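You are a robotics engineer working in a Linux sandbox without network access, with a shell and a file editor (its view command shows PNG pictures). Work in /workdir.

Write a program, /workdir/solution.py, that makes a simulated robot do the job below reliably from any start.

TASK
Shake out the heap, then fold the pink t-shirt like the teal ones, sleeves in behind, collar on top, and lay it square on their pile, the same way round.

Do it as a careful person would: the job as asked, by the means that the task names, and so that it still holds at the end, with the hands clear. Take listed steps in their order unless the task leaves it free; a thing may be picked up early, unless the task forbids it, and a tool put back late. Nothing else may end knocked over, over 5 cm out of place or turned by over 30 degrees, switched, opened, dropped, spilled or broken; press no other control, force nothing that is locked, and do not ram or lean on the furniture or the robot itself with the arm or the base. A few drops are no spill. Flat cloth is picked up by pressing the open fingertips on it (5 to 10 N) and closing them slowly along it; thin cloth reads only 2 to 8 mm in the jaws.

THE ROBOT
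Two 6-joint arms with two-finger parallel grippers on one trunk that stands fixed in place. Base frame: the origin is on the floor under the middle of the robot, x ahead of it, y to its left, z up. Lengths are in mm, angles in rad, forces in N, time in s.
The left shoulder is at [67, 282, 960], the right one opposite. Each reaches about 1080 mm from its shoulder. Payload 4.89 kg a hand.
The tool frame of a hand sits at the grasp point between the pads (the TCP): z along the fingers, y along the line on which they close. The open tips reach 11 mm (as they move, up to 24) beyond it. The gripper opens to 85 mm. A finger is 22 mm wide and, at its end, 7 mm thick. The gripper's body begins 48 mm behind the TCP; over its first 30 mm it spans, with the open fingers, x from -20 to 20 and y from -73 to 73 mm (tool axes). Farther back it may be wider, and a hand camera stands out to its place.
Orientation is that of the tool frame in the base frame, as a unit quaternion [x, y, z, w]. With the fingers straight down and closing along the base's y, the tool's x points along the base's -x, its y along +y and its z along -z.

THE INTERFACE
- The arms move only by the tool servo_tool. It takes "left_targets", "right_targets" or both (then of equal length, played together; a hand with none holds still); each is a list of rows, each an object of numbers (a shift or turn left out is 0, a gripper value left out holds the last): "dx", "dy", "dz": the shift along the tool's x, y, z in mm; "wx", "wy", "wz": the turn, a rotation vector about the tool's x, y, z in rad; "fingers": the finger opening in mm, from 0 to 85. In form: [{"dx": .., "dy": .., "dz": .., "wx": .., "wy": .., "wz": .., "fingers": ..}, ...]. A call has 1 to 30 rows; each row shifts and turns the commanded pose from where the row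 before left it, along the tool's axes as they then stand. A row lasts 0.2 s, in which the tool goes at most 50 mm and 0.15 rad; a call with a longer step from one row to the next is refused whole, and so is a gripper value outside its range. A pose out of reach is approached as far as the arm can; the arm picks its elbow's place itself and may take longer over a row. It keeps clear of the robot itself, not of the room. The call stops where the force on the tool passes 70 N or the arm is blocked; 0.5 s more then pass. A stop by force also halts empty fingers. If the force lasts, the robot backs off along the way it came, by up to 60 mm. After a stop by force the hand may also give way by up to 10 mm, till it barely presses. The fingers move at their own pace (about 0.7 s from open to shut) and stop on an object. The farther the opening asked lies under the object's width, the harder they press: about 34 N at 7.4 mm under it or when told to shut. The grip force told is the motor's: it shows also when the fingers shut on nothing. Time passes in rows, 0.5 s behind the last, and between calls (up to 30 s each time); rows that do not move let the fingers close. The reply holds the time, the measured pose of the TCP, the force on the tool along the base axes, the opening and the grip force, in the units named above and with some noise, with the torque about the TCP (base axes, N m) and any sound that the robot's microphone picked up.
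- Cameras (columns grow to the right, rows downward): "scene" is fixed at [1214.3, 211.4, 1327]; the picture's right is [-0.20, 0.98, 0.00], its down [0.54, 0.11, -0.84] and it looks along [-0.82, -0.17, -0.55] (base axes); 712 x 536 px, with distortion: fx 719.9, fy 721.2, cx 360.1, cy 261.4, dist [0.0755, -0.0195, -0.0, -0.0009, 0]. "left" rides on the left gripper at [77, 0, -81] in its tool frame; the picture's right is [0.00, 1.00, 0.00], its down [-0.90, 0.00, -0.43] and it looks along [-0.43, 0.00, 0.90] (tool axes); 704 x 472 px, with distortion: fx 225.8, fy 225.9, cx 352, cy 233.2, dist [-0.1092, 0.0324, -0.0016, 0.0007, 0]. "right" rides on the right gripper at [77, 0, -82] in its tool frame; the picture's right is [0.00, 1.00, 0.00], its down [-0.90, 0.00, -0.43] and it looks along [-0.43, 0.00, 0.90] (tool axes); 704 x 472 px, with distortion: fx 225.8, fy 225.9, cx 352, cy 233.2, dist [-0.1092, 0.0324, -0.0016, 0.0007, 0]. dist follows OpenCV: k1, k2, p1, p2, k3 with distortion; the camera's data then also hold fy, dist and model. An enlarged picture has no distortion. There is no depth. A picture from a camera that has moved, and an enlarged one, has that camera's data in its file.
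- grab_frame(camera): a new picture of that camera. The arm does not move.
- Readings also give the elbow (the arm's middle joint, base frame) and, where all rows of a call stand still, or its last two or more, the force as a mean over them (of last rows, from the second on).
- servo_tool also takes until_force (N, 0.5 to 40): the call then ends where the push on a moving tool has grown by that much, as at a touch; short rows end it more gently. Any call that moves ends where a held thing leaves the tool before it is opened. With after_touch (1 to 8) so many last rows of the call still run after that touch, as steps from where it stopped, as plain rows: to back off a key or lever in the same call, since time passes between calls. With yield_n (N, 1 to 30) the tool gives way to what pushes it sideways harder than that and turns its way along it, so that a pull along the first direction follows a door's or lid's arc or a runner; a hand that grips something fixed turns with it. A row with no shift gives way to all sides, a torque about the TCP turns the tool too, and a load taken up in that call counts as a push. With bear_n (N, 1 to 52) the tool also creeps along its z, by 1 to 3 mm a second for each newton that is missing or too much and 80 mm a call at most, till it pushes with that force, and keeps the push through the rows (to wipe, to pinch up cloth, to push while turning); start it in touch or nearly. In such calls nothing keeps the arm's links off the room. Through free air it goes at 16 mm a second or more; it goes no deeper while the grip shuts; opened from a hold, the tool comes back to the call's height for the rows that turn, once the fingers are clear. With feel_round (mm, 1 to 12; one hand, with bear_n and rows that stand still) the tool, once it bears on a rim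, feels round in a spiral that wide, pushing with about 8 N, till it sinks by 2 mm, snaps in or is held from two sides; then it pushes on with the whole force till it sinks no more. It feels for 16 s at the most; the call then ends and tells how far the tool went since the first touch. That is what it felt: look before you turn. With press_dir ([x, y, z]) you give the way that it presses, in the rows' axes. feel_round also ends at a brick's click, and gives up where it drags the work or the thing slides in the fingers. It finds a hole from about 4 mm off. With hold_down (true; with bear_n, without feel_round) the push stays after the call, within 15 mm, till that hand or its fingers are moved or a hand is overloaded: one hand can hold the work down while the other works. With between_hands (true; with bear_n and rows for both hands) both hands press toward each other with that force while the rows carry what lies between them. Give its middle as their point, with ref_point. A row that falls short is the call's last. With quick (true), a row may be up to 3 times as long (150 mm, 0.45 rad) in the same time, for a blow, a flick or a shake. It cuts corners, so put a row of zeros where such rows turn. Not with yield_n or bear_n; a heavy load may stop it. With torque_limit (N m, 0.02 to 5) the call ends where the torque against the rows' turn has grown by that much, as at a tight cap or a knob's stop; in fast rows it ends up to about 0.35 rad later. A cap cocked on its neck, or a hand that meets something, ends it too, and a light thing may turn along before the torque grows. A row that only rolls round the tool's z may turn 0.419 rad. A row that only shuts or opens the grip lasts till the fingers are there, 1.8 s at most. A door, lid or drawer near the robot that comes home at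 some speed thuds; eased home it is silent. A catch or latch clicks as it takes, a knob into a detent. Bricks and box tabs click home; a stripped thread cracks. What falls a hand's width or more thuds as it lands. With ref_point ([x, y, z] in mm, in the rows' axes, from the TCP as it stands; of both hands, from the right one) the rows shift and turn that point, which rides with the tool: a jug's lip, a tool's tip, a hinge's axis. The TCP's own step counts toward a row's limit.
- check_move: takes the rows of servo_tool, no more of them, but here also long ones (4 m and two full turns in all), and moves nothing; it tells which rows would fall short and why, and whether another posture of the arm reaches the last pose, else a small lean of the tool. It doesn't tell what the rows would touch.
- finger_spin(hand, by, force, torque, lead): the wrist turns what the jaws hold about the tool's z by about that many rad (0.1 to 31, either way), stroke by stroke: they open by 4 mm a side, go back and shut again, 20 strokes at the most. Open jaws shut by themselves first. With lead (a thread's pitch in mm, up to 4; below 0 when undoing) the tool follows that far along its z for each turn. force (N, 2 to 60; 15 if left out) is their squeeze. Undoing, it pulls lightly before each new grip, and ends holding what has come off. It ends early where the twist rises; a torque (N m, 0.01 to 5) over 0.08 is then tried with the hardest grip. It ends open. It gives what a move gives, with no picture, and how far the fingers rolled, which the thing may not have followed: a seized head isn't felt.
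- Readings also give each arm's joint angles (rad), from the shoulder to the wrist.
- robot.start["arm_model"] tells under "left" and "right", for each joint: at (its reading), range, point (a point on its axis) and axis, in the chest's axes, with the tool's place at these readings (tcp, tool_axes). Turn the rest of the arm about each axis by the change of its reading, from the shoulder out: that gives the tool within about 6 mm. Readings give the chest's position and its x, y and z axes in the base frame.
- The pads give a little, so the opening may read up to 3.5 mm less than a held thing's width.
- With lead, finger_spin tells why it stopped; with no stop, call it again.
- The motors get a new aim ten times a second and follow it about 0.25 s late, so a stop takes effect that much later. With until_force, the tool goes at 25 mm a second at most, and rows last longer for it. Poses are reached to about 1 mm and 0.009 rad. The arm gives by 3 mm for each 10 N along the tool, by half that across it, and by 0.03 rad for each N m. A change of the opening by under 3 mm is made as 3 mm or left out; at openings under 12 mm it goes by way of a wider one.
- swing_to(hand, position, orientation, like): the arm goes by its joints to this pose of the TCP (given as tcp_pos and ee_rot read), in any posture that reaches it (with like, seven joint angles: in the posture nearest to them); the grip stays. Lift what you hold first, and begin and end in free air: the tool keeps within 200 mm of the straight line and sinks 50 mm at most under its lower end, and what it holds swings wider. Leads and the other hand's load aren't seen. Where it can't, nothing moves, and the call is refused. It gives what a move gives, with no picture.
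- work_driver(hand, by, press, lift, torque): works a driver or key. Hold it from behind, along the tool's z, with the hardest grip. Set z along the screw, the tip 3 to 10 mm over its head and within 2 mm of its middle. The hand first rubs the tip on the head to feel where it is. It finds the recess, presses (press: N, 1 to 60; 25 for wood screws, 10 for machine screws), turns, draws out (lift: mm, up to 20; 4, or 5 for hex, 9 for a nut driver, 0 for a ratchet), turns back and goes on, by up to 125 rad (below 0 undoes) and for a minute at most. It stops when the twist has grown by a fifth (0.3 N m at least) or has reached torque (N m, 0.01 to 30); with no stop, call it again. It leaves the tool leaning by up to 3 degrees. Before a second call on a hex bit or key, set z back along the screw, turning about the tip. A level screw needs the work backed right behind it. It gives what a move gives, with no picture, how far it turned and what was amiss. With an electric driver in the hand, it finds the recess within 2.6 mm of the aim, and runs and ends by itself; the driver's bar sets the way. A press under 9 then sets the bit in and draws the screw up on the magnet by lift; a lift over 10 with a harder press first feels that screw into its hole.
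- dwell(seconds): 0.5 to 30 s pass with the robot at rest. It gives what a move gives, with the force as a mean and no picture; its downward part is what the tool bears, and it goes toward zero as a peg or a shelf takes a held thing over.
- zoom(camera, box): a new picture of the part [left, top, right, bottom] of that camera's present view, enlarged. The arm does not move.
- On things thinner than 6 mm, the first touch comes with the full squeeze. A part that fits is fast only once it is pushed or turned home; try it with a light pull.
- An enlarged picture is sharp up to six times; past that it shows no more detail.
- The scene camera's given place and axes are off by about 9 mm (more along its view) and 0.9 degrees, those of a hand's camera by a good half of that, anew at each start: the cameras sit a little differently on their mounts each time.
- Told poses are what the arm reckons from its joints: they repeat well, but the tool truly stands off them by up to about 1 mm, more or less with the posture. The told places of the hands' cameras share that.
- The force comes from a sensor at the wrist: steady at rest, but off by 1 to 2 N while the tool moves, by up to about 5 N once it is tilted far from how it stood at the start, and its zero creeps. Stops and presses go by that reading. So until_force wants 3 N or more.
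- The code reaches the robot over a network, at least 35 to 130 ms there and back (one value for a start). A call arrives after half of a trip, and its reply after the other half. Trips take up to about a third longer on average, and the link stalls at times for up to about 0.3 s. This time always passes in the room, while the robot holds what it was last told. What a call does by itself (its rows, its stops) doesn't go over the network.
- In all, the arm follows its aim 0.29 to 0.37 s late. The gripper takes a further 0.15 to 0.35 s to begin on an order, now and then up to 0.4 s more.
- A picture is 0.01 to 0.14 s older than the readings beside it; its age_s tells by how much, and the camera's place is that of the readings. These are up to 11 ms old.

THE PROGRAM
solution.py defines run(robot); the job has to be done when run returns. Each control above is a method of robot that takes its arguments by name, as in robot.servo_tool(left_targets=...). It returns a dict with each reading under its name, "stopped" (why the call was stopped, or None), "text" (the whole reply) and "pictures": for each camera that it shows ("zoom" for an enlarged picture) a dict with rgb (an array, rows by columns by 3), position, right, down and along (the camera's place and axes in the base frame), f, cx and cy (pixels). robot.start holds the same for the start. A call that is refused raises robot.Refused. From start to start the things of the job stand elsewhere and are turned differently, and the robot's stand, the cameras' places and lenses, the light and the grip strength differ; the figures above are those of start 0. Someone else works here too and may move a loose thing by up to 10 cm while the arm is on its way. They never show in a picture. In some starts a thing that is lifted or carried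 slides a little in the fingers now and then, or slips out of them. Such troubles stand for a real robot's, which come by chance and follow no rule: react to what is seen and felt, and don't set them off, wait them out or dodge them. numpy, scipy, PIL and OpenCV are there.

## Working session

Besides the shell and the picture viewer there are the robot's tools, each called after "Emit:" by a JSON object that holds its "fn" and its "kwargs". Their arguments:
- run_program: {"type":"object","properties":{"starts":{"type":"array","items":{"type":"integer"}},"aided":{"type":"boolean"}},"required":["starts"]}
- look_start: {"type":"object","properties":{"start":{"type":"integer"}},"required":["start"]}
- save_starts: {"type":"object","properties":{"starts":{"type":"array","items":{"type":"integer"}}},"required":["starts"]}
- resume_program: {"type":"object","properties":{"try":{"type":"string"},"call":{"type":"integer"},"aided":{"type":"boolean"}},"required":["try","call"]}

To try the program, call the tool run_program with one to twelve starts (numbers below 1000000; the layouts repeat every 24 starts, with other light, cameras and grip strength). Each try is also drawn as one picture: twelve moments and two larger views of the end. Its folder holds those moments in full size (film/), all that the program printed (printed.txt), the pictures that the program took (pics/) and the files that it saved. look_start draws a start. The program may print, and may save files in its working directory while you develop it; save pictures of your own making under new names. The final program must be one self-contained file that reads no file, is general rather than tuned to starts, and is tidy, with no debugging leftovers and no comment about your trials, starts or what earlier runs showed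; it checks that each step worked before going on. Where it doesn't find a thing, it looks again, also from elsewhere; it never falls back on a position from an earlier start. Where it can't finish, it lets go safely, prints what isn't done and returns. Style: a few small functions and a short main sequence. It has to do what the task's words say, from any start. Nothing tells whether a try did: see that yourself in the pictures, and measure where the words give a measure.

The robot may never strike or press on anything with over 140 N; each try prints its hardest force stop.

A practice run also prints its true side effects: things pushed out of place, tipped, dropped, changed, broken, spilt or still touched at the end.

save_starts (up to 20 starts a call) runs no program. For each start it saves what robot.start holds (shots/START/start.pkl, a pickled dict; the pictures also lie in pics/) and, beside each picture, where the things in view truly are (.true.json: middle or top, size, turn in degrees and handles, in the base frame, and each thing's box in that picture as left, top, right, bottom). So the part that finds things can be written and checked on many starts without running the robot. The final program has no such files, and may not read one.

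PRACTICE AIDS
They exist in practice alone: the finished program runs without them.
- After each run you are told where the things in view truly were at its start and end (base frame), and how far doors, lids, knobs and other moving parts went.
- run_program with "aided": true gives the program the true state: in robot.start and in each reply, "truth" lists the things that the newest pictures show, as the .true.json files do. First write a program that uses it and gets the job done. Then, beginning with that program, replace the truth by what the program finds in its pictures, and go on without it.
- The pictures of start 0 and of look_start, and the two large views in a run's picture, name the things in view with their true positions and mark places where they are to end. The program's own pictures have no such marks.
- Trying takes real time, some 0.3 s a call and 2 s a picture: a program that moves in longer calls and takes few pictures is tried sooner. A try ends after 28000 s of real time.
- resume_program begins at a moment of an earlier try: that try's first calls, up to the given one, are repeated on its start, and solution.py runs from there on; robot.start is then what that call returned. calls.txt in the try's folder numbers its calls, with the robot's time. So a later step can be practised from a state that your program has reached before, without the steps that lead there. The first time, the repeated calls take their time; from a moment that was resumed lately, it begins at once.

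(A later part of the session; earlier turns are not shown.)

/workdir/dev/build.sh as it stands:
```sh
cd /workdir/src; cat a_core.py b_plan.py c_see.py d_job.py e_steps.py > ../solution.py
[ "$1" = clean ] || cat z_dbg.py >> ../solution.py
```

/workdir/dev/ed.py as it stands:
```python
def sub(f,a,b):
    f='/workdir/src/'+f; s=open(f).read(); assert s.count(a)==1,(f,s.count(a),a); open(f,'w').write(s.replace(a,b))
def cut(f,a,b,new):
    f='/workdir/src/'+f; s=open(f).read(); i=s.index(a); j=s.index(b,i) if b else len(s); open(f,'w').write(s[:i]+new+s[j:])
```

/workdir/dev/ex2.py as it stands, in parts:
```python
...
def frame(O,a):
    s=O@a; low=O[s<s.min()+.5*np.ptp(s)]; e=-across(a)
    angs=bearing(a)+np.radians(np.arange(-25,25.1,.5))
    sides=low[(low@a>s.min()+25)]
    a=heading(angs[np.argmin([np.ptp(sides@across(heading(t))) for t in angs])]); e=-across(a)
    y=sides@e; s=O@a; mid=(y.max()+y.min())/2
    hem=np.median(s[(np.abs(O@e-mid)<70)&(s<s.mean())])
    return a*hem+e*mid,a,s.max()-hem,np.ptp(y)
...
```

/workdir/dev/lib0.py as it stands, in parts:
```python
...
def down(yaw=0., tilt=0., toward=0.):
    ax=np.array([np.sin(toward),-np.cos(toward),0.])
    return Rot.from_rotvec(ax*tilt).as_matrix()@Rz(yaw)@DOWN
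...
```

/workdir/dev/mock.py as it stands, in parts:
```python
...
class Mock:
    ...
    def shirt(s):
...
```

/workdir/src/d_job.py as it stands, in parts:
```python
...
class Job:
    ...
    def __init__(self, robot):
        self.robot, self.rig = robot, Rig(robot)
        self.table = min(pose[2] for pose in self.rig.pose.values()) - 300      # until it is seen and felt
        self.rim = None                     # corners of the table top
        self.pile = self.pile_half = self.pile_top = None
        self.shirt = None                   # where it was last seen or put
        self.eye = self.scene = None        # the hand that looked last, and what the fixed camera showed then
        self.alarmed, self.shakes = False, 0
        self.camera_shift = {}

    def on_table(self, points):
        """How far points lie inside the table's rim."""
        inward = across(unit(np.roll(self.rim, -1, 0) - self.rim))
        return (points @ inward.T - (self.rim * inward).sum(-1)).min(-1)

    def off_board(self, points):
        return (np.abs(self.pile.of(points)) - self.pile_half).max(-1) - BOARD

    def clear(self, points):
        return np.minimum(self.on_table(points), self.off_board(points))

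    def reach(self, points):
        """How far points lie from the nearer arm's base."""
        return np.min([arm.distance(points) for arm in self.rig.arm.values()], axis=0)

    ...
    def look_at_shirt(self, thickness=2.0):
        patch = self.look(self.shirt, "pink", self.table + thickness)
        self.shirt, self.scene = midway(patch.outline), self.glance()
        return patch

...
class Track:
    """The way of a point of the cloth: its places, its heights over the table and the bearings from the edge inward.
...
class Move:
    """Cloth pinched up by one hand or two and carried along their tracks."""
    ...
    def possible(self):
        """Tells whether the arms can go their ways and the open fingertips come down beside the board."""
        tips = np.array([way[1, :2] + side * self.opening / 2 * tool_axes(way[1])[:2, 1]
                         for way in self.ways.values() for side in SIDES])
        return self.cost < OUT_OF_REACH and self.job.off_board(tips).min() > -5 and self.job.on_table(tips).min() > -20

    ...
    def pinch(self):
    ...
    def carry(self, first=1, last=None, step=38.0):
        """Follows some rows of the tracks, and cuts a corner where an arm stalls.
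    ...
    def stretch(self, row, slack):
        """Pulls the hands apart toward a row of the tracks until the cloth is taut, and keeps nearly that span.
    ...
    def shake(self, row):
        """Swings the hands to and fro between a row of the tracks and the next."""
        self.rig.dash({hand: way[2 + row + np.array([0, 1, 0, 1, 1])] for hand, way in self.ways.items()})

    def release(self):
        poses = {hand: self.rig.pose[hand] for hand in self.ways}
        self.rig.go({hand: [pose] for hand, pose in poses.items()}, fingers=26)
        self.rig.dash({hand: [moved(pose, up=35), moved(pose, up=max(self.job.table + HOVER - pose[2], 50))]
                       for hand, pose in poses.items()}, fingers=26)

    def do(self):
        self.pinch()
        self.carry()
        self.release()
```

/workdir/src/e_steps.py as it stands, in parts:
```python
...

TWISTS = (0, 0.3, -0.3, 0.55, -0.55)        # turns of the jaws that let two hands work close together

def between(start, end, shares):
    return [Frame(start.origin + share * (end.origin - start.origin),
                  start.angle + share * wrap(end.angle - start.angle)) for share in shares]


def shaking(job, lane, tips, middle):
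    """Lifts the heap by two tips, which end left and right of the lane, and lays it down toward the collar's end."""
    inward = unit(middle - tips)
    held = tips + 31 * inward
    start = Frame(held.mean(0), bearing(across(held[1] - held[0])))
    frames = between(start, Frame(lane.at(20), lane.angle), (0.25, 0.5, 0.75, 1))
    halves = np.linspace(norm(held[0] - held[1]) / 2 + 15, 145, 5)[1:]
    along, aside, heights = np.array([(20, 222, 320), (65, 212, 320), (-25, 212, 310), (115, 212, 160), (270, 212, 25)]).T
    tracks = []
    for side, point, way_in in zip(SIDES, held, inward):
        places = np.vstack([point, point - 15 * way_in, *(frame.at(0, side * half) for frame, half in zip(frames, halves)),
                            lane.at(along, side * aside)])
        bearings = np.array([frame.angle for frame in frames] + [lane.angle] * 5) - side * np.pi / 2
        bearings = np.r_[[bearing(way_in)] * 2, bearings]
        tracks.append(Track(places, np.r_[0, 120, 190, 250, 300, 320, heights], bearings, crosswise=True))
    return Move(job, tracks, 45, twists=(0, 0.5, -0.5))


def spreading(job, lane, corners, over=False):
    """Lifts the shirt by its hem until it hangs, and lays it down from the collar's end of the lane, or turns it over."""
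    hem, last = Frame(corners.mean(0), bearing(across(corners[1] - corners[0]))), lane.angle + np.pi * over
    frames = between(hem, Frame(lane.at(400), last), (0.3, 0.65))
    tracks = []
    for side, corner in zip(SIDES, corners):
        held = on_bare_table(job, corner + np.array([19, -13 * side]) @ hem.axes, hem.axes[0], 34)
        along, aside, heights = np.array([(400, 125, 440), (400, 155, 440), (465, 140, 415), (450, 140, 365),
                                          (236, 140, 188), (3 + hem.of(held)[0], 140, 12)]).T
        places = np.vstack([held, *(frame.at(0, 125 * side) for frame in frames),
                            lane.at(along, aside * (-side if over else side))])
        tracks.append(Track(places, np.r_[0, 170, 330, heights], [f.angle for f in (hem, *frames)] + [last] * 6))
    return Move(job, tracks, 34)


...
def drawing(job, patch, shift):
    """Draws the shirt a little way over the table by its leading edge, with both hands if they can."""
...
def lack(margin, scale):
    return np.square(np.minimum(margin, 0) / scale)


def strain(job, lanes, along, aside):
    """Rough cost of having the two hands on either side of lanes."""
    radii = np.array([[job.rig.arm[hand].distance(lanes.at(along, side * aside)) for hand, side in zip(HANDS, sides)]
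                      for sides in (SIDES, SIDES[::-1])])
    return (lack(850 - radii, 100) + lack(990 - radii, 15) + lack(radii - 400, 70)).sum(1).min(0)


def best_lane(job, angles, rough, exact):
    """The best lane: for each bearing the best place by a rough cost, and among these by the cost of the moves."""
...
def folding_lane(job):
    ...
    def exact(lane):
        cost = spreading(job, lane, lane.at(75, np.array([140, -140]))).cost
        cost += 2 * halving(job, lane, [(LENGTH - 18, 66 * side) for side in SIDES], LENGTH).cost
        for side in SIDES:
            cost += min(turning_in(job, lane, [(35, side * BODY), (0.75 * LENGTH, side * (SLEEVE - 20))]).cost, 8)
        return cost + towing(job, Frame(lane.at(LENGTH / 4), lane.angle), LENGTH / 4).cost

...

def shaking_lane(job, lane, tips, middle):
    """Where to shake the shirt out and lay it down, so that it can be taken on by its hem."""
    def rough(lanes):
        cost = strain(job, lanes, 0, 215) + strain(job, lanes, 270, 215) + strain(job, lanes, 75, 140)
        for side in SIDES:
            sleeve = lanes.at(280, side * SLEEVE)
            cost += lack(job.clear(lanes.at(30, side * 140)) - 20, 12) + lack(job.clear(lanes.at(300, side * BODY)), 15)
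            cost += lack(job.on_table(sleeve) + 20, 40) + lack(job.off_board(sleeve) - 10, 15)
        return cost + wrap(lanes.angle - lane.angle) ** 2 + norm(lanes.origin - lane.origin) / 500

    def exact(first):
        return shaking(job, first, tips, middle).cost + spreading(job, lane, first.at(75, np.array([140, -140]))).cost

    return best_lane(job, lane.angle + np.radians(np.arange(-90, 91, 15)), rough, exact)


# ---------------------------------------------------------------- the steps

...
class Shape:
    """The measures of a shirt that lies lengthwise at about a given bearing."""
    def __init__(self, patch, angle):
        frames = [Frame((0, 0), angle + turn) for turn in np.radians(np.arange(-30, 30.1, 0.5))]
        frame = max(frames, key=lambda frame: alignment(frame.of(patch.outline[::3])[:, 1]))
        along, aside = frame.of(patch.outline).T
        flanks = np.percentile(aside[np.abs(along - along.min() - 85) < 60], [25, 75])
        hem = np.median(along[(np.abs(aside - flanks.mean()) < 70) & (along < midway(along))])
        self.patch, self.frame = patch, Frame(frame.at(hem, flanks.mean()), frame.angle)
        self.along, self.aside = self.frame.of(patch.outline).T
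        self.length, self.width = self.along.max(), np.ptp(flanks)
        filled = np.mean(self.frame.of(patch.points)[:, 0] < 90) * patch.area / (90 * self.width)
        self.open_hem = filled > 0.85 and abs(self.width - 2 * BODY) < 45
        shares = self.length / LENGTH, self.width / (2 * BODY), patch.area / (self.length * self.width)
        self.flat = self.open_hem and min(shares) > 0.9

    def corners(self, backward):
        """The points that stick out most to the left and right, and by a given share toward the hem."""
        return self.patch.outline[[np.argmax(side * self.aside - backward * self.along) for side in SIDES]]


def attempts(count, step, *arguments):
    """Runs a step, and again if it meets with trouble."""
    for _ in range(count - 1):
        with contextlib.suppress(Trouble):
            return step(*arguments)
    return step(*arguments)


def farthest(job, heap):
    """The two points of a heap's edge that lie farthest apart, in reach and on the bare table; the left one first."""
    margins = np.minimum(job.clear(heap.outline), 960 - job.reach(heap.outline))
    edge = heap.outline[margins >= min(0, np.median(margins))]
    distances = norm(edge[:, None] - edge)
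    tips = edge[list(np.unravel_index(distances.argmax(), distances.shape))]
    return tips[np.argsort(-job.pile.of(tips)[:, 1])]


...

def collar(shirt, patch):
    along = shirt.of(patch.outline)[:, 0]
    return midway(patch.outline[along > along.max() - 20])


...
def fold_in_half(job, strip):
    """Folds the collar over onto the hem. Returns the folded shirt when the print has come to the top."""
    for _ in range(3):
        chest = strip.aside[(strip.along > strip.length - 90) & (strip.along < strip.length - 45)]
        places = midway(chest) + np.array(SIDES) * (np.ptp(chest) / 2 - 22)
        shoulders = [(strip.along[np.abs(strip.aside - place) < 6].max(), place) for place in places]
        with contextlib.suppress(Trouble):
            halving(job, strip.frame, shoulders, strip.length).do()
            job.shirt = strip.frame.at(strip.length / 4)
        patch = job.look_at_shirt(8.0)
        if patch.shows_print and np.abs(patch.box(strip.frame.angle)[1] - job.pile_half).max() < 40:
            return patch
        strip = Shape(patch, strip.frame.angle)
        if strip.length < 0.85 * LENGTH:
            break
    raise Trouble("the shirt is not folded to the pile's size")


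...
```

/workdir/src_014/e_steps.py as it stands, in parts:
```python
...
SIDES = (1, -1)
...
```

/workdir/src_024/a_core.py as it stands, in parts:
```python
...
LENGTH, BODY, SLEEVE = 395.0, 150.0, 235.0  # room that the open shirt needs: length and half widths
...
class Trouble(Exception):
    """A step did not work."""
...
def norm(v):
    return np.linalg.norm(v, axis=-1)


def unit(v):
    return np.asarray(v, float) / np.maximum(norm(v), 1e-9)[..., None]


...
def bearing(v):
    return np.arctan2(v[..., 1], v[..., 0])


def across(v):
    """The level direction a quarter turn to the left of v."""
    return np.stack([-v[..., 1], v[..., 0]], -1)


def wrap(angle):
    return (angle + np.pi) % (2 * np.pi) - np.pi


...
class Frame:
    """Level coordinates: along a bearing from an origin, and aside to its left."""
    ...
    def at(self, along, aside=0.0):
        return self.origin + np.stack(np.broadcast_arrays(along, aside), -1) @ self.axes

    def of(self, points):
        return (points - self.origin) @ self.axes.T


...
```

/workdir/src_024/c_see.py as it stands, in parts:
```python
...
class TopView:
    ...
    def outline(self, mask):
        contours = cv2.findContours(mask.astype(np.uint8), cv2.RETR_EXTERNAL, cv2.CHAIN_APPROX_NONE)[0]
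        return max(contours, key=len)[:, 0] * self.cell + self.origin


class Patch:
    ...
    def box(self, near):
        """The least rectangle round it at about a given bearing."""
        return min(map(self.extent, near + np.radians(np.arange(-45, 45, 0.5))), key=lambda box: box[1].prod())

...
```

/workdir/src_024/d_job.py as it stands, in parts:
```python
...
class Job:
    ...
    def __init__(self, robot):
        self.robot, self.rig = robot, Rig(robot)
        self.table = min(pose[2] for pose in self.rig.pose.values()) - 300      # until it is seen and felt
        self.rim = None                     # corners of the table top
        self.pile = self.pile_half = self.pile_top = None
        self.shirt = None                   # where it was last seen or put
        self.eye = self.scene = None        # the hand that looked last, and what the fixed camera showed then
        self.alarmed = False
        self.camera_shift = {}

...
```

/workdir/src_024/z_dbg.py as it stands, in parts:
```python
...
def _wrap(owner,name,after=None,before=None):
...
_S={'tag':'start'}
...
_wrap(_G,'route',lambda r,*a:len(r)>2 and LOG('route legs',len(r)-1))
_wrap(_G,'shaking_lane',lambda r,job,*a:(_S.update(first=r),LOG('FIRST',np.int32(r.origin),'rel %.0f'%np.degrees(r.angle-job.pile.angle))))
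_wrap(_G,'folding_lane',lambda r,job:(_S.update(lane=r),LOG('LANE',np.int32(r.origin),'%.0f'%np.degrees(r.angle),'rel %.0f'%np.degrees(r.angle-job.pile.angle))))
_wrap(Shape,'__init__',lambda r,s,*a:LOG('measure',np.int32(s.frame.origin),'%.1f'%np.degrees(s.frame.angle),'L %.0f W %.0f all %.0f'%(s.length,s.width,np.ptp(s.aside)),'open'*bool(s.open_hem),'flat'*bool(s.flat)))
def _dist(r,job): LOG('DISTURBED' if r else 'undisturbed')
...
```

```bash
cd /workdir; python - <<'E'
exec(open('dev/ed.py').read())
sub('d_job.py','self.alarmed, self.shakes = False, 0','self.alarmed = False')
cut('e_steps.py','def shaking(job','def spreading(job','''def shaking(job, lane, tips, middle):
    """Lifts the heap by two tips, which end left and right of the lane, and lays it down toward the collar's end."""
    inward = unit(middle - tips)
    held = tips + 31 * inward
    start = Frame(held.mean(0), bearing(across(held[1] - held[0])))
    frames = between(start, Frame(lane.at(-55), lane.angle), (0.25, 0.5, 0.75, 1))
    halves = np.linspace(norm(held[0] - held[1]) / 2 + 15, 145, 5)[1:]
    along, aside = np.array([(-55, 222), (-10, 212), (-100, 212), (40, 212), (195, 212)]).T
    heights = np.array([0, 120, 190, 250, 300, 320, 320, 320, 310, 160, 25])
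    tracks = []
    for side, point, way_in in zip(SIDES, held, inward):
        lifted = [frame.at(0, side * half) for frame, half in zip(frames, halves)]
        places = np.vstack([point, point - 15 * way_in, *lifted, lane.at(along, side * aside)])
        bearings = np.array([frame.angle for frame in frames] + [lane.angle] * 5) - side * np.pi / 2
        tracks.append(Track(places, heights, np.r_[[bearing(way_in)] * 2, bearings], crosswise=True))
    return Move(job, tracks, 45, twists=(0, 0.5, -0.5))


''')
sub('e_steps.py','''    """Lifts the shirt by its hem until it hangs, and lays it down from the collar's end of the lane, or turns it over."""''','''    """Lifts the shirt by its hem until it hangs, and lays it down in a lane: on the same face, or turned over."""''')
sub('e_steps.py','cost = spreading(job, lane, lane.at(75, np.array([140, -140]))).cost','cost = spreading(job, lane, lane.at(75, HEM)).cost')
sub('e_steps.py','''TWISTS = (0, 0.3''','''HEM = np.array([140, -140])                 # its corners, to the left and right
TWISTS = (0, 0.3''')
cut('e_steps.py','def shaking_lane(','# ---------------------------------------------------------------- the steps','''def lane_on_the_way(job, lane, move_to, length, over=False):
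    """Where a move is to lay the shirt down at some length, so that it can be taken on by its hem to the lane."""
    def rough(lanes):
        cost = strain(job, lanes, -75, 215) + strain(job, lanes, length - 30, 215) + strain(job, lanes, 0, 140)
        for side in SIDES:
            sleeve = lanes.at(length - 20, side * SLEEVE)
            cost += lack(job.clear(lanes.at(-45, side * 140)) - 20, 12)
            cost += lack(job.clear(lanes.at(length, side * BODY)), 15)
            cost += lack(job.on_table(sleeve) + 20, 40) + lack(job.off_board(sleeve) - 10, 15)
        return cost + wrap(lanes.angle - lane.angle) ** 2 + norm(lanes.at(-75) - lane.origin) / 500

    def exact(first):
        return move_to(first).cost + spreading(job, lane, first.at(0, HEM), over).cost

    return best_lane(job, lane.angle + np.radians(np.arange(-90, 91, 15)), rough, exact)


''')
cut('e_steps.py','        filled = np.mean','def attempts','''        self.flat = min(self.length / LENGTH, self.width / (2 * BODY), patch.area / (self.length * self.width)) > 0.9
        self.corners = patch.outline[[np.argmax(side * self.aside - 1.5 * self.along) for side in SIDES]]


def open_shape(patch):
    """The shape of a shirt whose hem lies open, which shows as a square end as wide as the body; otherwise None."""
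    points, depth, half = patch.points[::7], 140, BODY - 4

    def squareness(angle):
        along, aside = Frame((0, 0), angle).of(points).T
        end = aside[along < np.percentile(along, 0.7) + depth]
        shared = np.sum(np.abs(end - np.median(end)) < half)
        return shared / (len(end) - shared + 2 * half * depth * len(points) / patch.area)

    angle = max(np.radians(np.arange(0, 360, 5)), key=squareness)
    if squareness(angle) > (0.88 if patch.area > 1.7 * BODY * LENGTH else 0.94):
        return Shape(patch, angle)


''')
cut('e_steps.py','def farthest(job','def collar(','''def tips_of(job, heap, turn):
    """Two far points of a heap's edge, in reach and on the bare table, the left one first.

    A heap that has been drawn out may hang by a diagonal, so its three tips take turns.
    """
    margins = np.minimum(job.clear(heap.outline), 960 - job.reach(heap.outline))
    edge = heap.outline[margins >= min(0, np.median(margins))]
    distances = norm(edge[:, None] - edge)
    tips = edge[list(np.unravel_index(distances.argmax(), distances.shape))]
    if distances.max() > 330:
        third = edge[np.abs((edge - tips[0]) @ across(tips[1] - tips[0])).argmax()]
        tips = np.delete([*tips, third], (turn + 1) % 3, axis=0)
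    return tips[np.argsort(-job.pile.of(tips)[:, 1])]


def shake_out(job, lane, tips, middle):
    """Hangs the shirt from two tips, shakes it and lays it down."""
    first = lane_on_the_way(job, lane, lambda first: shaking(job, first, tips, middle), 225)
    move = shaking(job, first, tips, middle)
    move.pinch()
    move.carry(1, 6, step=45)
    move.stretch(6, 8)
    move.shake(7)
    move.carry(9, step=45)
    move.release()
    job.shirt = first.at(95)


def spread(job, lane, shape):
    """Lays the shirt out by its hem: in the lane, or where it can be taken there by the next move."""
    over = shape.patch.shows_print if shape.flat else abs(wrap(shape.frame.angle - lane.angle)) > 2
    move = spreading(job, lane, shape.corners, over)
    if not move.possible():
        lane = lane_on_the_way(job, lane, lambda first: spreading(job, first, shape.corners), 350, over)
        move = spreading(job, lane, shape.corners)
    move.pinch()
    move.carry(1, 4, step=45)
    move.stretch(4, 4)
    move.carry(5, step=40)
    move.release()
    job.shirt = lane.at(LENGTH / 2)


def open_out(job, lane):
    """Shakes the shirt out and spreads it until it lies in the lane, flat and face down."""
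    for turn in range(10):
        patch = job.look_at_shirt()
        shape, away = open_shape(patch), patch.middle - lane.at(LENGTH / 2)
        with contextlib.suppress(Trouble):
            try:
                if not shape:
                    shake_out(job, lane, tips_of(job, patch, turn), patch.middle)
                elif norm(away) > 40 and job.clear(shape.frame.origin) < 0:
                    drawing(job, patch, -1.3 * away).do()
                elif norm(away) > 40 or abs(wrap(shape.frame.angle - lane.angle)) > 0.25:
                    spread(job, lane, shape)
                elif patch.shows_print or not shape.flat:
                    spread(job, lane, shape)
                else:
                    return shape
            except OutOfReach:
                drawing(job, patch, -80 * unit(away + 60 * unit(patch.middle))).do()
    raise Trouble("the shirt is not shaken out flat")


''')
sub('e_steps.py','''                elif norm(away) > 40 or abs(wrap(shape.frame.angle - lane.angle)) > 0.25:
                    spread(job, lane, shape)
                elif patch.shows_print or not shape.flat:
                    spread(job, lane, shape)
''','''                elif norm(away) > 40 or shape.skew(lane) > 0.25 or patch.shows_print or not shape.flat:
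                    spread(job, lane, shape)
''')
sub('e_steps.py','else abs(wrap(shape.frame.angle - lane.angle)) > 2','else shape.skew(lane) > 2')
sub('e_steps.py','''for side in SIDES]]


def open_shape''','''for side in SIDES]]

    def skew(self, lane):
        return abs(wrap(self.frame.angle - lane.angle))


def open_shape''')
sub('e_steps.py','''Returns the folded shirt when the print has come to the top."""''','''Returns the folded shirt."""''')
sub('e_steps.py','if patch.shows_print and np.abs(patch.box(','if np.abs(patch.box(')
sub('z_dbg.py',"'shaking_lane'","'lane_on_the_way'")
sub('z_dbg.py',"'open'*bool(s.open_hem),","")
sub('z_dbg.py',"_wrap(_G,'lane_on_the_way',lambda r,job,*a:(_S.update(first=r)","_wrap(_G,'lane_on_the_way',lambda r,job,*a:(_S.update(first=Frame(r.at(-75),r.angle))")
E
sh dev/build.sh; export OMP_NUM_THREADS=1; python dev/mock.py $(seq 0 23)
```

```text
0 0 sim 126 cpu 26 gap 27 room -2 lane vu[299   6] 7 first [299 148] 22 0.4rl 0.5rl 0.4rl 0.7l 0.5rl 0.7rl 
1 1 sim 142 cpu 25 gap 28 room 0 lane vu[193  14] -2 first [304 200] 88 1.9rl 6.4rl 0.0rl 6.5rl 3.2rl 0.0l 
2 2 sim 131 cpu 23 gap 19 room -7 lane vu[250   0] 4 first [155  25] -11 4.2lr 2.6lr 0.0rl 3.0rl 2.2lr 4.0lr 
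3 3 sim 147 cpu 24 gap 22 room -22 lane vu[287  43] 23 first [165  13] -7 4.8rl 3.1rl 3.6lr 0.0l 4.2rl 0.0l 
4 4 sim 147 cpu 21 gap -8 room 17 lane vu[246  10] 4 first [159 111] -11 1.6rl 1.3rl 0.0rl 0.2rl 1.1rl 0.0l 
5 5 sim 146 cpu 24 gap 13 room 14 lane vu[233   5] 3 first [151  48] -12 2.6rl 2.9rl 0.0rl 2.1rl 1.1rl 0.0l 
6 6 sim 130 cpu 17 gap 18 room 24 lane vu[234   7] 2 first [194  23] -13 1.9lr 1.0lr 0.0rl 0.0rl 0.9rl 3.1rl 
7 7 sim 150 cpu 24 gap -29 room 19 lane vu[251  10] 6 first [254  16] 6 1.0rl 3.1rl 1.7rl 0.0rl 2.3rl 0.2l 
8 8 sim 144 cpu 24 gap 28 room 20 lane vu[217 -10] 2 first [221   6] 2 1.2rl 3.6rl 0.6rl 0.0l 3.6rl 0.0l 
9 9 sim 134 cpu 23 gap 19 room 19 lane vu[197  13] -6 first [193  45] -21 5.5lr 0.6lr 0.0rl 0.9rl 0.9lr 3.0rl 
10 10 sim 130 cpu 17 gap -8 room 21 lane vu[251  -1] 3 first [158  71] -12 1.6rl 1.9rl 0.0rl 0.5rl 1.3rl 3.9rl 
11 11 sim 147 cpu 23 gap 26 room -16 lane vu[516 162] 73 first [506 156] 73 1.0rl 0.4rl 0.6lr 0.0l 0.5rl 0.0l 
12 12 sim 130 cpu 18 gap 23 room -3 lane vu[191   3] -5 first [181   9] -5 1.2lr 2.4lr 0.0rl 1.3rl 1.0lr 3.6rl 
13 13 sim 145 cpu 24 gap 4 room 15 lane vu[170  21] -8 first [160  17] -8 3.4rl 3.5rl 0.0rl 1.2rl 1.3rl 0.0l 
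14 14 sim 146 cpu 18 gap -3 room 18 lane vu[241 -12] 1 first [150  33] -14 2.4rl 3.2rl 0.0rl 2.3rl 1.7rl 0.0l 
15 15 sim 131 cpu 25 gap 0 room 1 lane vu[182  10] -8 first [148  53] -23 11.2lr 1.2lr 0.0rl 4.7rl 1.7lr 3.2lr 
16 16 sim 130 cpu 14 gap 11 room 19 lane vu[171  21] -10 first [172  26] -10 1.8lr 0.6lr 0.0rl 0.2rl 0.9lr 2.3lr 
17 17 sim 132 cpu 16 gap 10 room 18 lane vu[307   0] 3 first [303   5] 3 0.6lr 0.6lr 0.0rl 4.0lr 0.3lr 1.1lr 
18 18 sim 145 cpu 24 gap 24 room 8 lane vu[359  90] 47 first [300 210] 92 3.3rl 3.3rl 2.1rl 2.4l 1.8rl 0.0l 
19 19 sim 144 cpu 21 gap 25 room 15 lane vu[256   9] 4 first [229   8] 4 1.4rl 1.5rl 0.0rl 0.0rl 1.0rl 0.0l 
20 20 sim 128 cpu 17 gap 22 room 28 lane vu[230   5] 2 first [229  10] 2 0.5rl 0.2rl 0.0rl 0.0rl 0.9lr 2.7rl 
21 21 sim 132 cpu 24 gap 24 room 5 lane vu[201   3] -4 first [145  39] -19 7.2lr 1.2lr 0.0rl 2.4rl 1.6lr 3.2lr 
22 22 sim 149 cpu 20 gap 19 room 11 lane vu[426 128] 61 first [332 146] 76 0.8rl 0.6rl 1.2lr 0.2l 0.6rl 0.0l 
23 23 sim 132 cpu 17 gap 20 room 16 lane vu[240   0] 1 first [171  28] -14 4.2lr 1.2lr 0.0rl 1.1rl 1.6lr 3.2lr 
```

```bash
cd /workdir; wc -l src/*.py; cat src/e_steps.py
```

```text
  218 src/a_core.py
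  106 src/b_plan.py
  115 src/c_see.py
  359 src/d_job.py
  435 src/e_steps.py
   63 src/z_dbg.py
 1296 total


# ---------------------------------------------------------------- the moves of each step
# A shirt's frame has its origin in the middle of the hem and heads for the collar.

HEM = np.array([140, -140])                 # its corners, to the left and right
TWISTS = (0, 0.3, -0.3, 0.55, -0.55)        # turns of the jaws that let two hands work close together


def between(start, end, shares):
    return [Frame(start.origin + share * (end.origin - start.origin),
                  start.angle + share * wrap(end.angle - start.angle)) for share in shares]


def shaking(job, lane, tips, middle):
    """Lifts the heap by two tips, which end left and right of the lane, and lays it down toward the collar's end."""
    inward = unit(middle - tips)
    held = tips + 31 * inward
    start = Frame(held.mean(0), bearing(across(held[1] - held[0])))
    frames = between(start, Frame(lane.at(-55), lane.angle), (0.25, 0.5, 0.75, 1))
    halves = np.linspace(norm(held[0] - held[1]) / 2 + 15, 145, 5)[1:]
    along, aside = np.array([(-55, 222), (-10, 212), (-100, 212), (40, 212), (195, 212)]).T
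    heights = np.array([0, 120, 190, 250, 300, 320, 320, 320, 310, 160, 25])
    tracks = []
    for side, point, way_in in zip(SIDES, held, inward):
        lifted = [frame.at(0, side * half) for frame, half in zip(frames, halves)]
        places = np.vstack([point, point - 15 * way_in, *lifted, lane.at(along, side * aside)])
        bearings = np.array([frame.angle for frame in frames] + [lane.angle] * 5) - side * np.pi / 2
        tracks.append(Track(places, heights, np.r_[[bearing(way_in)] * 2, bearings], crosswise=True))
    return Move(job, tracks, 45, twists=(0, 0.5, -0.5))


def spreading(job, lane, corners, over=False):
    """Lifts the shirt by its hem until it hangs, and lays it down in a lane: on the same face, or turned over."""
    hem, last = Frame(corners.mean(0), bearing(across(corners[1] - corners[0]))), lane.angle + np.pi * over
    frames = between(hem, Frame(lane.at(400), last), (0.3, 0.65))
    tracks = []
    for side, corner in zip(SIDES, corners):
        held = on_bare_table(job, corner + np.array([19, -13 * side]) @ hem.axes, hem.axes[0], 34)
        along, aside, heights = np.array([(400, 125, 440), (400, 155, 440), (465, 140, 415), (450, 140, 365),
                                          (236, 140, 188), (3 + hem.of(held)[0], 140, 12)]).T
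        places = np.vstack([held, *(frame.at(0, 125 * side) for frame in frames),
                            lane.at(along, aside * (-side if over else side))])
        tracks.append(Track(places, np.r_[0, 170, 330, heights], [f.angle for f in (hem, *frames)] + [last] * 6))
    return Move(job, tracks, 34)


def on_bare_table(job, held, inward, lead):
    """Held points, moved inward together until the table is bare for a finger so far outside of each."""
    options = [held + depth * inward for depth in range(0, 90, 3)]
    return max(options, key=lambda option: min(np.min(job.clear(option - lead * inward)), 5))


def turning_in(job, shirt, points, utmost=BODY + 25):
    """Folds points of the shirt's edge, given as along and aside, over the line of the pile's width.

    A fold made by one hand alone runs slantwise: it comes out wider, and the hem's corner swings back.
    """
    tracks, alone = [], len(points) == 1
    for along, aside in points:
        side, along = np.sign(aside), min(along, 0.7 * LENGTH) if alone else along
        if along < 60:
            along = max(along + np.arange(0, 50, 15), key=lambda at: min(job.clear(shirt.at(at, aside + 22 * side)), 5))
        half = job.pile_half[1] - np.interp(along, [50, 130, 250], [14, 19, 10] if alone else [10, 8, 6])
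        held = on_bare_table(job, shirt.at(along, side * min(abs(aside) - 22, utmost)), -side * shirt.axes[1], 44)
        end = min(2 * half - abs(shirt.of(held)[1]), half - 25)
        tracks.append(arch(held, shirt.at(along + 12 * (alone and along < 60), side * end), 12))
    return Move(job, tracks)


def drawing(job, patch, shift):
    """Draws the shirt a little way over the table by its leading edge, with both hands if they can."""
    frame = Frame(patch.middle, bearing(shift))
    along, aside = frame.of(patch.outline).T
    for shares in ([0.2, 0.8], [0.5]):
        places = aside.min() + np.array(shares) * np.ptp(aside)
        edge = frame.at([along[np.abs(aside - place) < 6].max() - 22 for place in places], places)
        move = Move(job, [Track(held + np.outer([0, 0.3, 1], shift), np.array([0, 14, 12]), frame.angle + np.pi)
                          for held in on_bare_table(job, edge, -frame.axes[0], 44)])
        if move.possible():
            break
    return move


def halving(job, shirt, shoulders, length):
    """Folds the collar's end over onto the hem by two points of the shoulders' edge."""
    along, aside = np.transpose(shoulders)
    held = np.array([on_bare_table(job, point, -shirt.axes[0], 40) for point in shirt.at(along - 29, aside)])
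    ends = shirt.at(length - shirt.of(held)[:, 0] - 8, aside - aside.mean() + 4 * np.array(SIDES))
    return Move(job, [arch(start, end, 24) for start, end in zip(held, ends)], 35, thickness=3.0, twists=TWISTS)


def tucking(job, patch, angle):
    """Pushes back a cuff that peeps out at a side of the folded shirt, if there is one."""
    packet, half = patch.box(angle)
    along, aside = packet.of(patch.outline).T
    places = np.arange(22 - half[0], half[0] - 15, 3)
    for side in SIDES:
        edge = np.array([(side * aside)[np.abs(along - place) < 2].max() for place in places])
        bumps = ndimage.white_tophat(edge, 27, mode="nearest")
        if bumps.max() > 7.5:
            tip = bumps.argmax()
            way = packet.at(places[tip], side * (edge[tip] - bumps[tip] + np.array([bumps[tip] + 22, -11, 12])))
            return Move(job, [Track(way, np.array([0, 0, 3]), packet.angle - side * np.pi / 2)], 0, twists=(0,))


def towing(job, packet, half_length, asides=(0,)):
    """Draws the folded shirt onto the pile by its fold, so that its tail trails in straight."""
    pile, trail, rise = job.pile, 70, job.pile_top - job.table
    start, end = packet.at(half_length - 24 - trail), pile.at(half_length - 225 - trail)
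    lead = norm(end - start) / 3
    knots = np.array([start, start + lead * packet.axes[0], end - lead * pile.axes[0], end])
    t = np.linspace(0, 1, 6)[:, None]
    middles = np.hstack([(1 - t) ** 3, 3 * t * (1 - t) ** 2, 3 * t * t * (1 - t), t ** 3]) @ knots
    headings = unit(np.hstack([(1 - t) ** 2, 2 * t * (1 - t), t * t]) @ np.diff(knots, axis=0))
    short, over, twists = (10, [14, 26, 42, 70, 70], (0,)) if len(asides) == 1 else (14, [14, 62, 100, 95, 70], TWISTS)
    ahead = np.array([short, short + 29, 85, 150, 225, 310])
    places = np.vstack([middles + trail * headings, pile.at(half_length - ahead[3::-1])])
    headings = np.vstack([headings, [pile.axes[0]] * 4])
    heights = np.r_[0, np.interp(norm(places[1:] - pile.at(half_length)), ahead, [*(rise + np.array(over)), 35])]
    tracks = [Track(places + aside * across(headings), heights, bearing(-headings)) for aside in asides]
    return Move(job, tracks, 54, thickness=4.0, twists=twists)


# ---------------------------------------------------------------- where to work

def lack(margin, scale):
    return np.square(np.minimum(margin, 0) / scale)


def strain(job, lanes, along, aside):
    """Rough cost of having the two hands on either side of lanes."""
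    radii = np.array([[job.rig.arm[hand].distance(lanes.at(along, side * aside)) for hand, side in zip(HANDS, sides)]
                      for sides in (SIDES, SIDES[::-1])])
    return (lack(850 - radii, 100) + lack(990 - radii, 15) + lack(radii - 400, 70)).sum(1).min(0)


def best_lane(job, angles, rough, exact):
    """The best lane: for each bearing the best place by a rough cost, and among these by the cost of the moves."""
    steps = np.arange(-800, 801, 10)
    origins = job.pile.at(*np.meshgrid(steps, steps))
    origins = origins[job.clear(origins) > -60]
    options = []
    for angle in angles:
        costs = rough(Frame(origins, angle))
        options.append((costs.min(), Frame(origins[costs.argmin()], angle)))
    best = np.inf, None
    for cost, lane in sorted(options, key=lambda option: option[0]):
        if cost + 1 < best[0]:
            best = min(best, (cost + 0.4 * exact(lane), lane), key=lambda option: option[0])
    return best[1]


def folding_lane(job):
    """Where to fold the shirt: on the bare table, in reach of both hands, and heading for the pile."""
    def rough(lanes):
        cost = 2 * strain(job, lanes, LENGTH - 20, 68) + strain(job, lanes, 22, 140)
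        for side in SIDES:
            sleeve = lanes.at(0.75 * LENGTH, side * SLEEVE)
            cost += lack(940 - job.reach(lanes.at(0.6 * LENGTH, side * BODY)), 15)
            cost += lack(job.clear(lanes.at(0, side * BODY)) + 5, 10)
            cost += lack(job.clear(lanes.at(45, side * BODY)) - 30, 15)
            cost += lack(job.clear(lanes.at(LENGTH - 50, side * BODY)) - 20, 15)
            cost += lack(job.clear(lanes.at(LENGTH, side * 75)) - 25, 12)
            cost += lack(job.on_table(sleeve) + 15, 12) + lack(job.off_board(sleeve) - 10, 15)
        tow = job.pile.at(-195) - lanes.at(100)
        bends = np.square(wrap(bearing(tow) - lanes.angle)) + np.square(wrap(bearing(tow) - job.pile.angle))
        return cost + 6 * bends + lack(norm(tow) - 150, 50) + norm(tow) / 1000

    def exact(lane):
        cost = spreading(job, lane, lane.at(75, HEM)).cost
        cost += 2 * halving(job, lane, [(LENGTH - 18, 66 * side) for side in SIDES], LENGTH).cost
        for side in SIDES:
            cost += min(turning_in(job, lane, [(35, side * BODY), (0.75 * LENGTH, side * (SLEEVE - 20))]).cost, 8)
        return cost + towing(job, Frame(lane.at(LENGTH / 4), lane.angle), LENGTH / 4).cost

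    return best_lane(job, job.pile.angle + np.radians(np.arange(-70, 71, 10)), rough, exact)


def lane_on_the_way(job, lane, move_to, length, over=False):
    """Where a move is to lay the shirt down at some length, so that it can be taken on by its hem to the lane."""
    def rough(lanes):
        cost = strain(job, lanes, -75, 215) + strain(job, lanes, length - 30, 215) + strain(job, lanes, 0, 140)
        for side in SIDES:
            sleeve = lanes.at(length - 20, side * SLEEVE)
            cost += lack(job.clear(lanes.at(-45, side * 140)) - 20, 12)
            cost += lack(job.clear(lanes.at(length, side * BODY)), 15)
            cost += lack(job.on_table(sleeve) + 20, 40) + lack(job.off_board(sleeve) - 10, 15)
        return cost + wrap(lanes.angle - lane.angle) ** 2 + norm(lanes.at(-75) - lane.origin) / 500

    def exact(first):
        return move_to(first).cost + spreading(job, lane, first.at(0, HEM), over).cost

    return best_lane(job, lane.angle + np.radians(np.arange(-90, 91, 15)), rough, exact)


# ---------------------------------------------------------------- the steps

def alignment(values):
    """How closely values cluster."""
    return np.exp(-np.square((values[:, None] - values) / 6)).sum()


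class Shape:
    """The measures of a shirt that lies lengthwise at about a given bearing."""

    def __init__(self, patch, angle):
        frames = [Frame((0, 0), angle + turn) for turn in np.radians(np.arange(-30, 30.1, 0.5))]
        frame = max(frames, key=lambda frame: alignment(frame.of(patch.outline[::3])[:, 1]))
        along, aside = frame.of(patch.outline).T
        flanks = np.percentile(aside[np.abs(along - along.min() - 85) < 60], [25, 75])
        hem = np.median(along[(np.abs(aside - flanks.mean()) < 70) & (along < midway(along))])
        self.patch, self.frame = patch, Frame(frame.at(hem, flanks.mean()), frame.angle)
        self.along, self.aside = self.frame.of(patch.outline).T
        self.length, self.width = self.along.max(), np.ptp(flanks)
        self.flat = min(self.length / LENGTH, self.width / (2 * BODY), patch.area / (self.length * self.width)) > 0.9
        self.corners = patch.outline[[np.argmax(side * self.aside - 1.5 * self.along) for side in SIDES]]

    def skew(self, lane):
        return abs(wrap(self.frame.angle - lane.angle))


def open_shape(patch):
    """The shape of a shirt whose hem lies open, which shows as a square end as wide as the body; otherwise None."""
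    points, depth, half = patch.points[::7], 140, BODY - 4

    def squareness(angle):
        along, aside = Frame((0, 0), angle).of(points).T
        end = aside[along < np.percentile(along, 0.7) + depth]
        shared = np.sum(np.abs(end - np.median(end)) < half)
        return shared / (len(end) - shared + 2 * half * depth * len(points) / patch.area)

    angle = max(np.radians(np.arange(0, 360, 5)), key=squareness)
    if squareness(angle) > (0.88 if patch.area > 1.7 * BODY * LENGTH else 0.94):
        return Shape(patch, angle)


def attempts(count, step, *arguments):
    """Runs a step, and again if it meets with trouble."""
    for _ in range(count - 1):
        with contextlib.suppress(Trouble):
            return step(*arguments)
    return step(*arguments)


def tips_of(job, heap, turn):
    """Two far points of a heap's edge, in reach and on the bare table, the left one first.

    A heap that has been drawn out may hang by a diagonal, so its three tips take turns.
    """
    margins = np.minimum(job.clear(heap.outline), 960 - job.reach(heap.outline))
    edge = heap.outline[margins >= min(0, np.median(margins))]
    distances = norm(edge[:, None] - edge)
    tips = edge[list(np.unravel_index(distances.argmax(), distances.shape))]
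    if distances.max() > 330:
        third = edge[np.abs((edge - tips[0]) @ across(tips[1] - tips[0])).argmax()]
        tips = np.delete([*tips, third], (turn + 1) % 3, axis=0)
    return tips[np.argsort(-job.pile.of(tips)[:, 1])]


def shake_out(job, lane, tips, middle):
    """Hangs the shirt from two tips, shakes it and lays it down."""
    first = lane_on_the_way(job, lane, lambda first: shaking(job, first, tips, middle), 225)
    move = shaking(job, first, tips, middle)
    move.pinch()
    move.carry(1, 6, step=45)
    move.stretch(6, 8)
    move.shake(7)
    move.carry(9, step=45)
    move.release()
    job.shirt = first.at(95)


def spread(job, lane, shape):
    """Lays the shirt out by its hem: in the lane, or where it can be taken there by the next move."""
    over = shape.patch.shows_print if shape.flat else shape.skew(lane) > 2
    move = spreading(job, lane, shape.corners, over)
    if not move.possible():
        lane = lane_on_the_way(job, lane, lambda first: spreading(job, first, shape.corners), 350, over)
        move = spreading(job, lane, shape.corners)
    move.pinch()
    move.carry(1, 4, step=45)
    move.stretch(4, 4)
    move.carry(5, step=40)
    move.release()
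    job.shirt = lane.at(LENGTH / 2)


def open_out(job, lane):
    """Shakes the shirt out and spreads it until it lies in the lane, flat and face down."""
    for turn in range(10):
        patch = job.look_at_shirt()
        shape, away = open_shape(patch), patch.middle - lane.at(LENGTH / 2)
        with contextlib.suppress(Trouble):
            try:
                if not shape:
                    shake_out(job, lane, tips_of(job, patch, turn), patch.middle)
                elif norm(away) > 40 and job.clear(shape.frame.origin) < 0:
                    drawing(job, patch, -1.3 * away).do()
                elif norm(away) > 40 or shape.skew(lane) > 0.25 or patch.shows_print or not shape.flat:
                    spread(job, lane, shape)
                else:
                    return shape
            except OutOfReach:
                drawing(job, patch, -80 * unit(away + 60 * unit(patch.middle))).do()
    raise Trouble("the shirt is not shaken out flat")


def collar(shirt, patch):
    along = shirt.of(patch.outline)[:, 0]
    return midway(patch.outline[along > along.max() - 20])


def sticking_out(job, shirt, patch, side):
    """The hem's corner and the cuff on one side, as far as they are not folded in."""
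    along, out = (shirt.of(patch.outline) * [1, side]).T
    parts = [(along > low) & (along < high) & (out > job.pile_half[1] + 25) for low, high in ((25, 50), (200, np.inf))]
    return [(midway(along[part & (out > out[part].max() - 12)]), side * out[part].max())
            for part in parts if part.any()]


def bulge(shirt, patch):
    """The point of a strip that lies farthest from its middle line."""
    along, aside = shirt.of(patch.outline).T
    widest = aside[np.abs(aside).argmax()]
    return max(np.median(along[np.abs(aside - widest) < 4]), 30), widest


def side_fold(job, shirt, patch, points):
    """The next move for the points of one side: all at once, or the first alone, or else the shirt drawn nearer."""
    for chosen, utmost in itertools.product((points, points[:1]), (BODY + 25, BODY, BODY - 15)):
        move = turning_in(job, shirt, chosen, utmost)
        if move.possible():
            return move
    return drawing(job, patch, -60 * np.sign(points[0][1]) * shirt.axes[1])


def fold_sides(job, shape):
    """Turns both sides in, sleeves and all, until the shirt is a strip as wide as the pile."""
    shirt = shape.frame
    sides = sorted(SIDES, key=lambda side: sum(arm.distance(shirt.at(LENGTH / 2, side * BODY))
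                                               for arm in job.rig.arm.values()))
    for _ in range(9):
        before = shape.patch
        first, second = (sticking_out(job, shirt, before, side) for side in sides)
        with contextlib.suppress(Trouble):
            side_fold(job, shirt, before, first or second or [bulge(shirt, before)]).do()
        shape = Shape(job.look_at_shirt(4.0), shirt.angle)
        shift = collar(shirt, shape.patch) - collar(shirt, before)
        if norm(shift) > 35:
            shirt = Frame(shirt.origin + shift, shirt.angle)
        if np.ptp(shape.aside) < 2 * job.pile_half[1] + 20:
            return shape
    if np.ptp(shape.aside) > 2 * job.pile_half[1] + 35:
        raise Trouble("the sleeves are not folded in")
    return shape


def fold_in_half(job, strip):
    """Folds the collar over onto the hem. Returns the folded shirt."""
    for _ in range(3):
        chest = strip.aside[(strip.along > strip.length - 90) & (strip.along < strip.length - 45)]
        places = midway(chest) + np.array(SIDES) * (np.ptp(chest) / 2 - 22)
        shoulders = [(strip.along[np.abs(strip.aside - place) < 6].max(), place) for place in places]
        with contextlib.suppress(Trouble):
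            halving(job, strip.frame, shoulders, strip.length).do()
            job.shirt = strip.frame.at(strip.length / 4)
        patch = job.look_at_shirt(8.0)
        if np.abs(patch.box(strip.frame.angle)[1] - job.pile_half).max() < 40:
            return patch
        strip = Shape(patch, strip.frame.angle)
        if strip.length < 0.85 * LENGTH:
            break
    raise Trouble("the shirt is not folded to the pile's size")


def tuck_in(job, patch, angle):
    for _ in range(3):
        move = tucking(job, patch, angle)
        if not (move and move.possible()):
            return
        with contextlib.suppress(Trouble):
            move.slide()
        patch = job.look_at_shirt(8.0)


def fold(job, lane):
    strip = fold_sides(job, open_out(job, lane))
    tuck_in(job, fold_in_half(job, strip), lane.angle)


def lay_on_pile(job, lane):
    """Returns by how many hands the shirt was held."""
    job.look_at_pile(job.pile.origin)
    packet, half = job.look_at_shirt(8.0).box(lane.angle)
    move = towing(job, packet, half[0], (58, -58))
    if move.cost > 20:
        move = towing(job, packet, half[0])
    move.do()
    job.shirt = job.pile.origin
    return len(move.ways)


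def smooth(job):
    """Spreads two fingers on the shirt to draw out the crease that a single hand leaves down its middle."""
    rig, hand = job.rig, min(HANDS, key=lambda hand: job.rig.arm[hand].distance(job.pile.origin))
    for along in (30, -20):
        above = rig.arm[hand].upright(job.pile.at(along), job.table + HOVER)
        above[3] += wrap(2 * (job.pile.angle - above[3])) / 2
        job.send(hand, above, job.shirt, fingers=30)
        rig.go({hand: [moved(above, up=job.pile_top - 8 - above[2])]}, step=10, until_force=4)
        rig.go({hand: [moved(rig.pose[hand], up=-2.5)]})
        rig.go({hand: [rig.pose[hand]]}, fingers=75)
        rig.go({hand: [above]})


def check_pile(job):
    shirt = job.look(job.pile.origin, "pink", job.pile_top + 10)
    local = job.pile.of(shirt.outline)
    if not shirt.shows_print or np.abs(np.abs([local.min(0), local.max(0)]) - job.pile_half).max() > 25:
        raise Trouble("the shirt does not lie square on the pile")


def run(robot):
    job = Job(robot)
    try:
        job.explore()
        lane = folding_lane(job)
        attempts(2, fold, job, lane)
        if attempts(3, lay_on_pile, job, lane) == 1:
            smooth(job)
        check_pile(job)
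    except (Trouble, robot.Refused) as trouble:
        job.let_go()
        print("Not done:", trouble)
```

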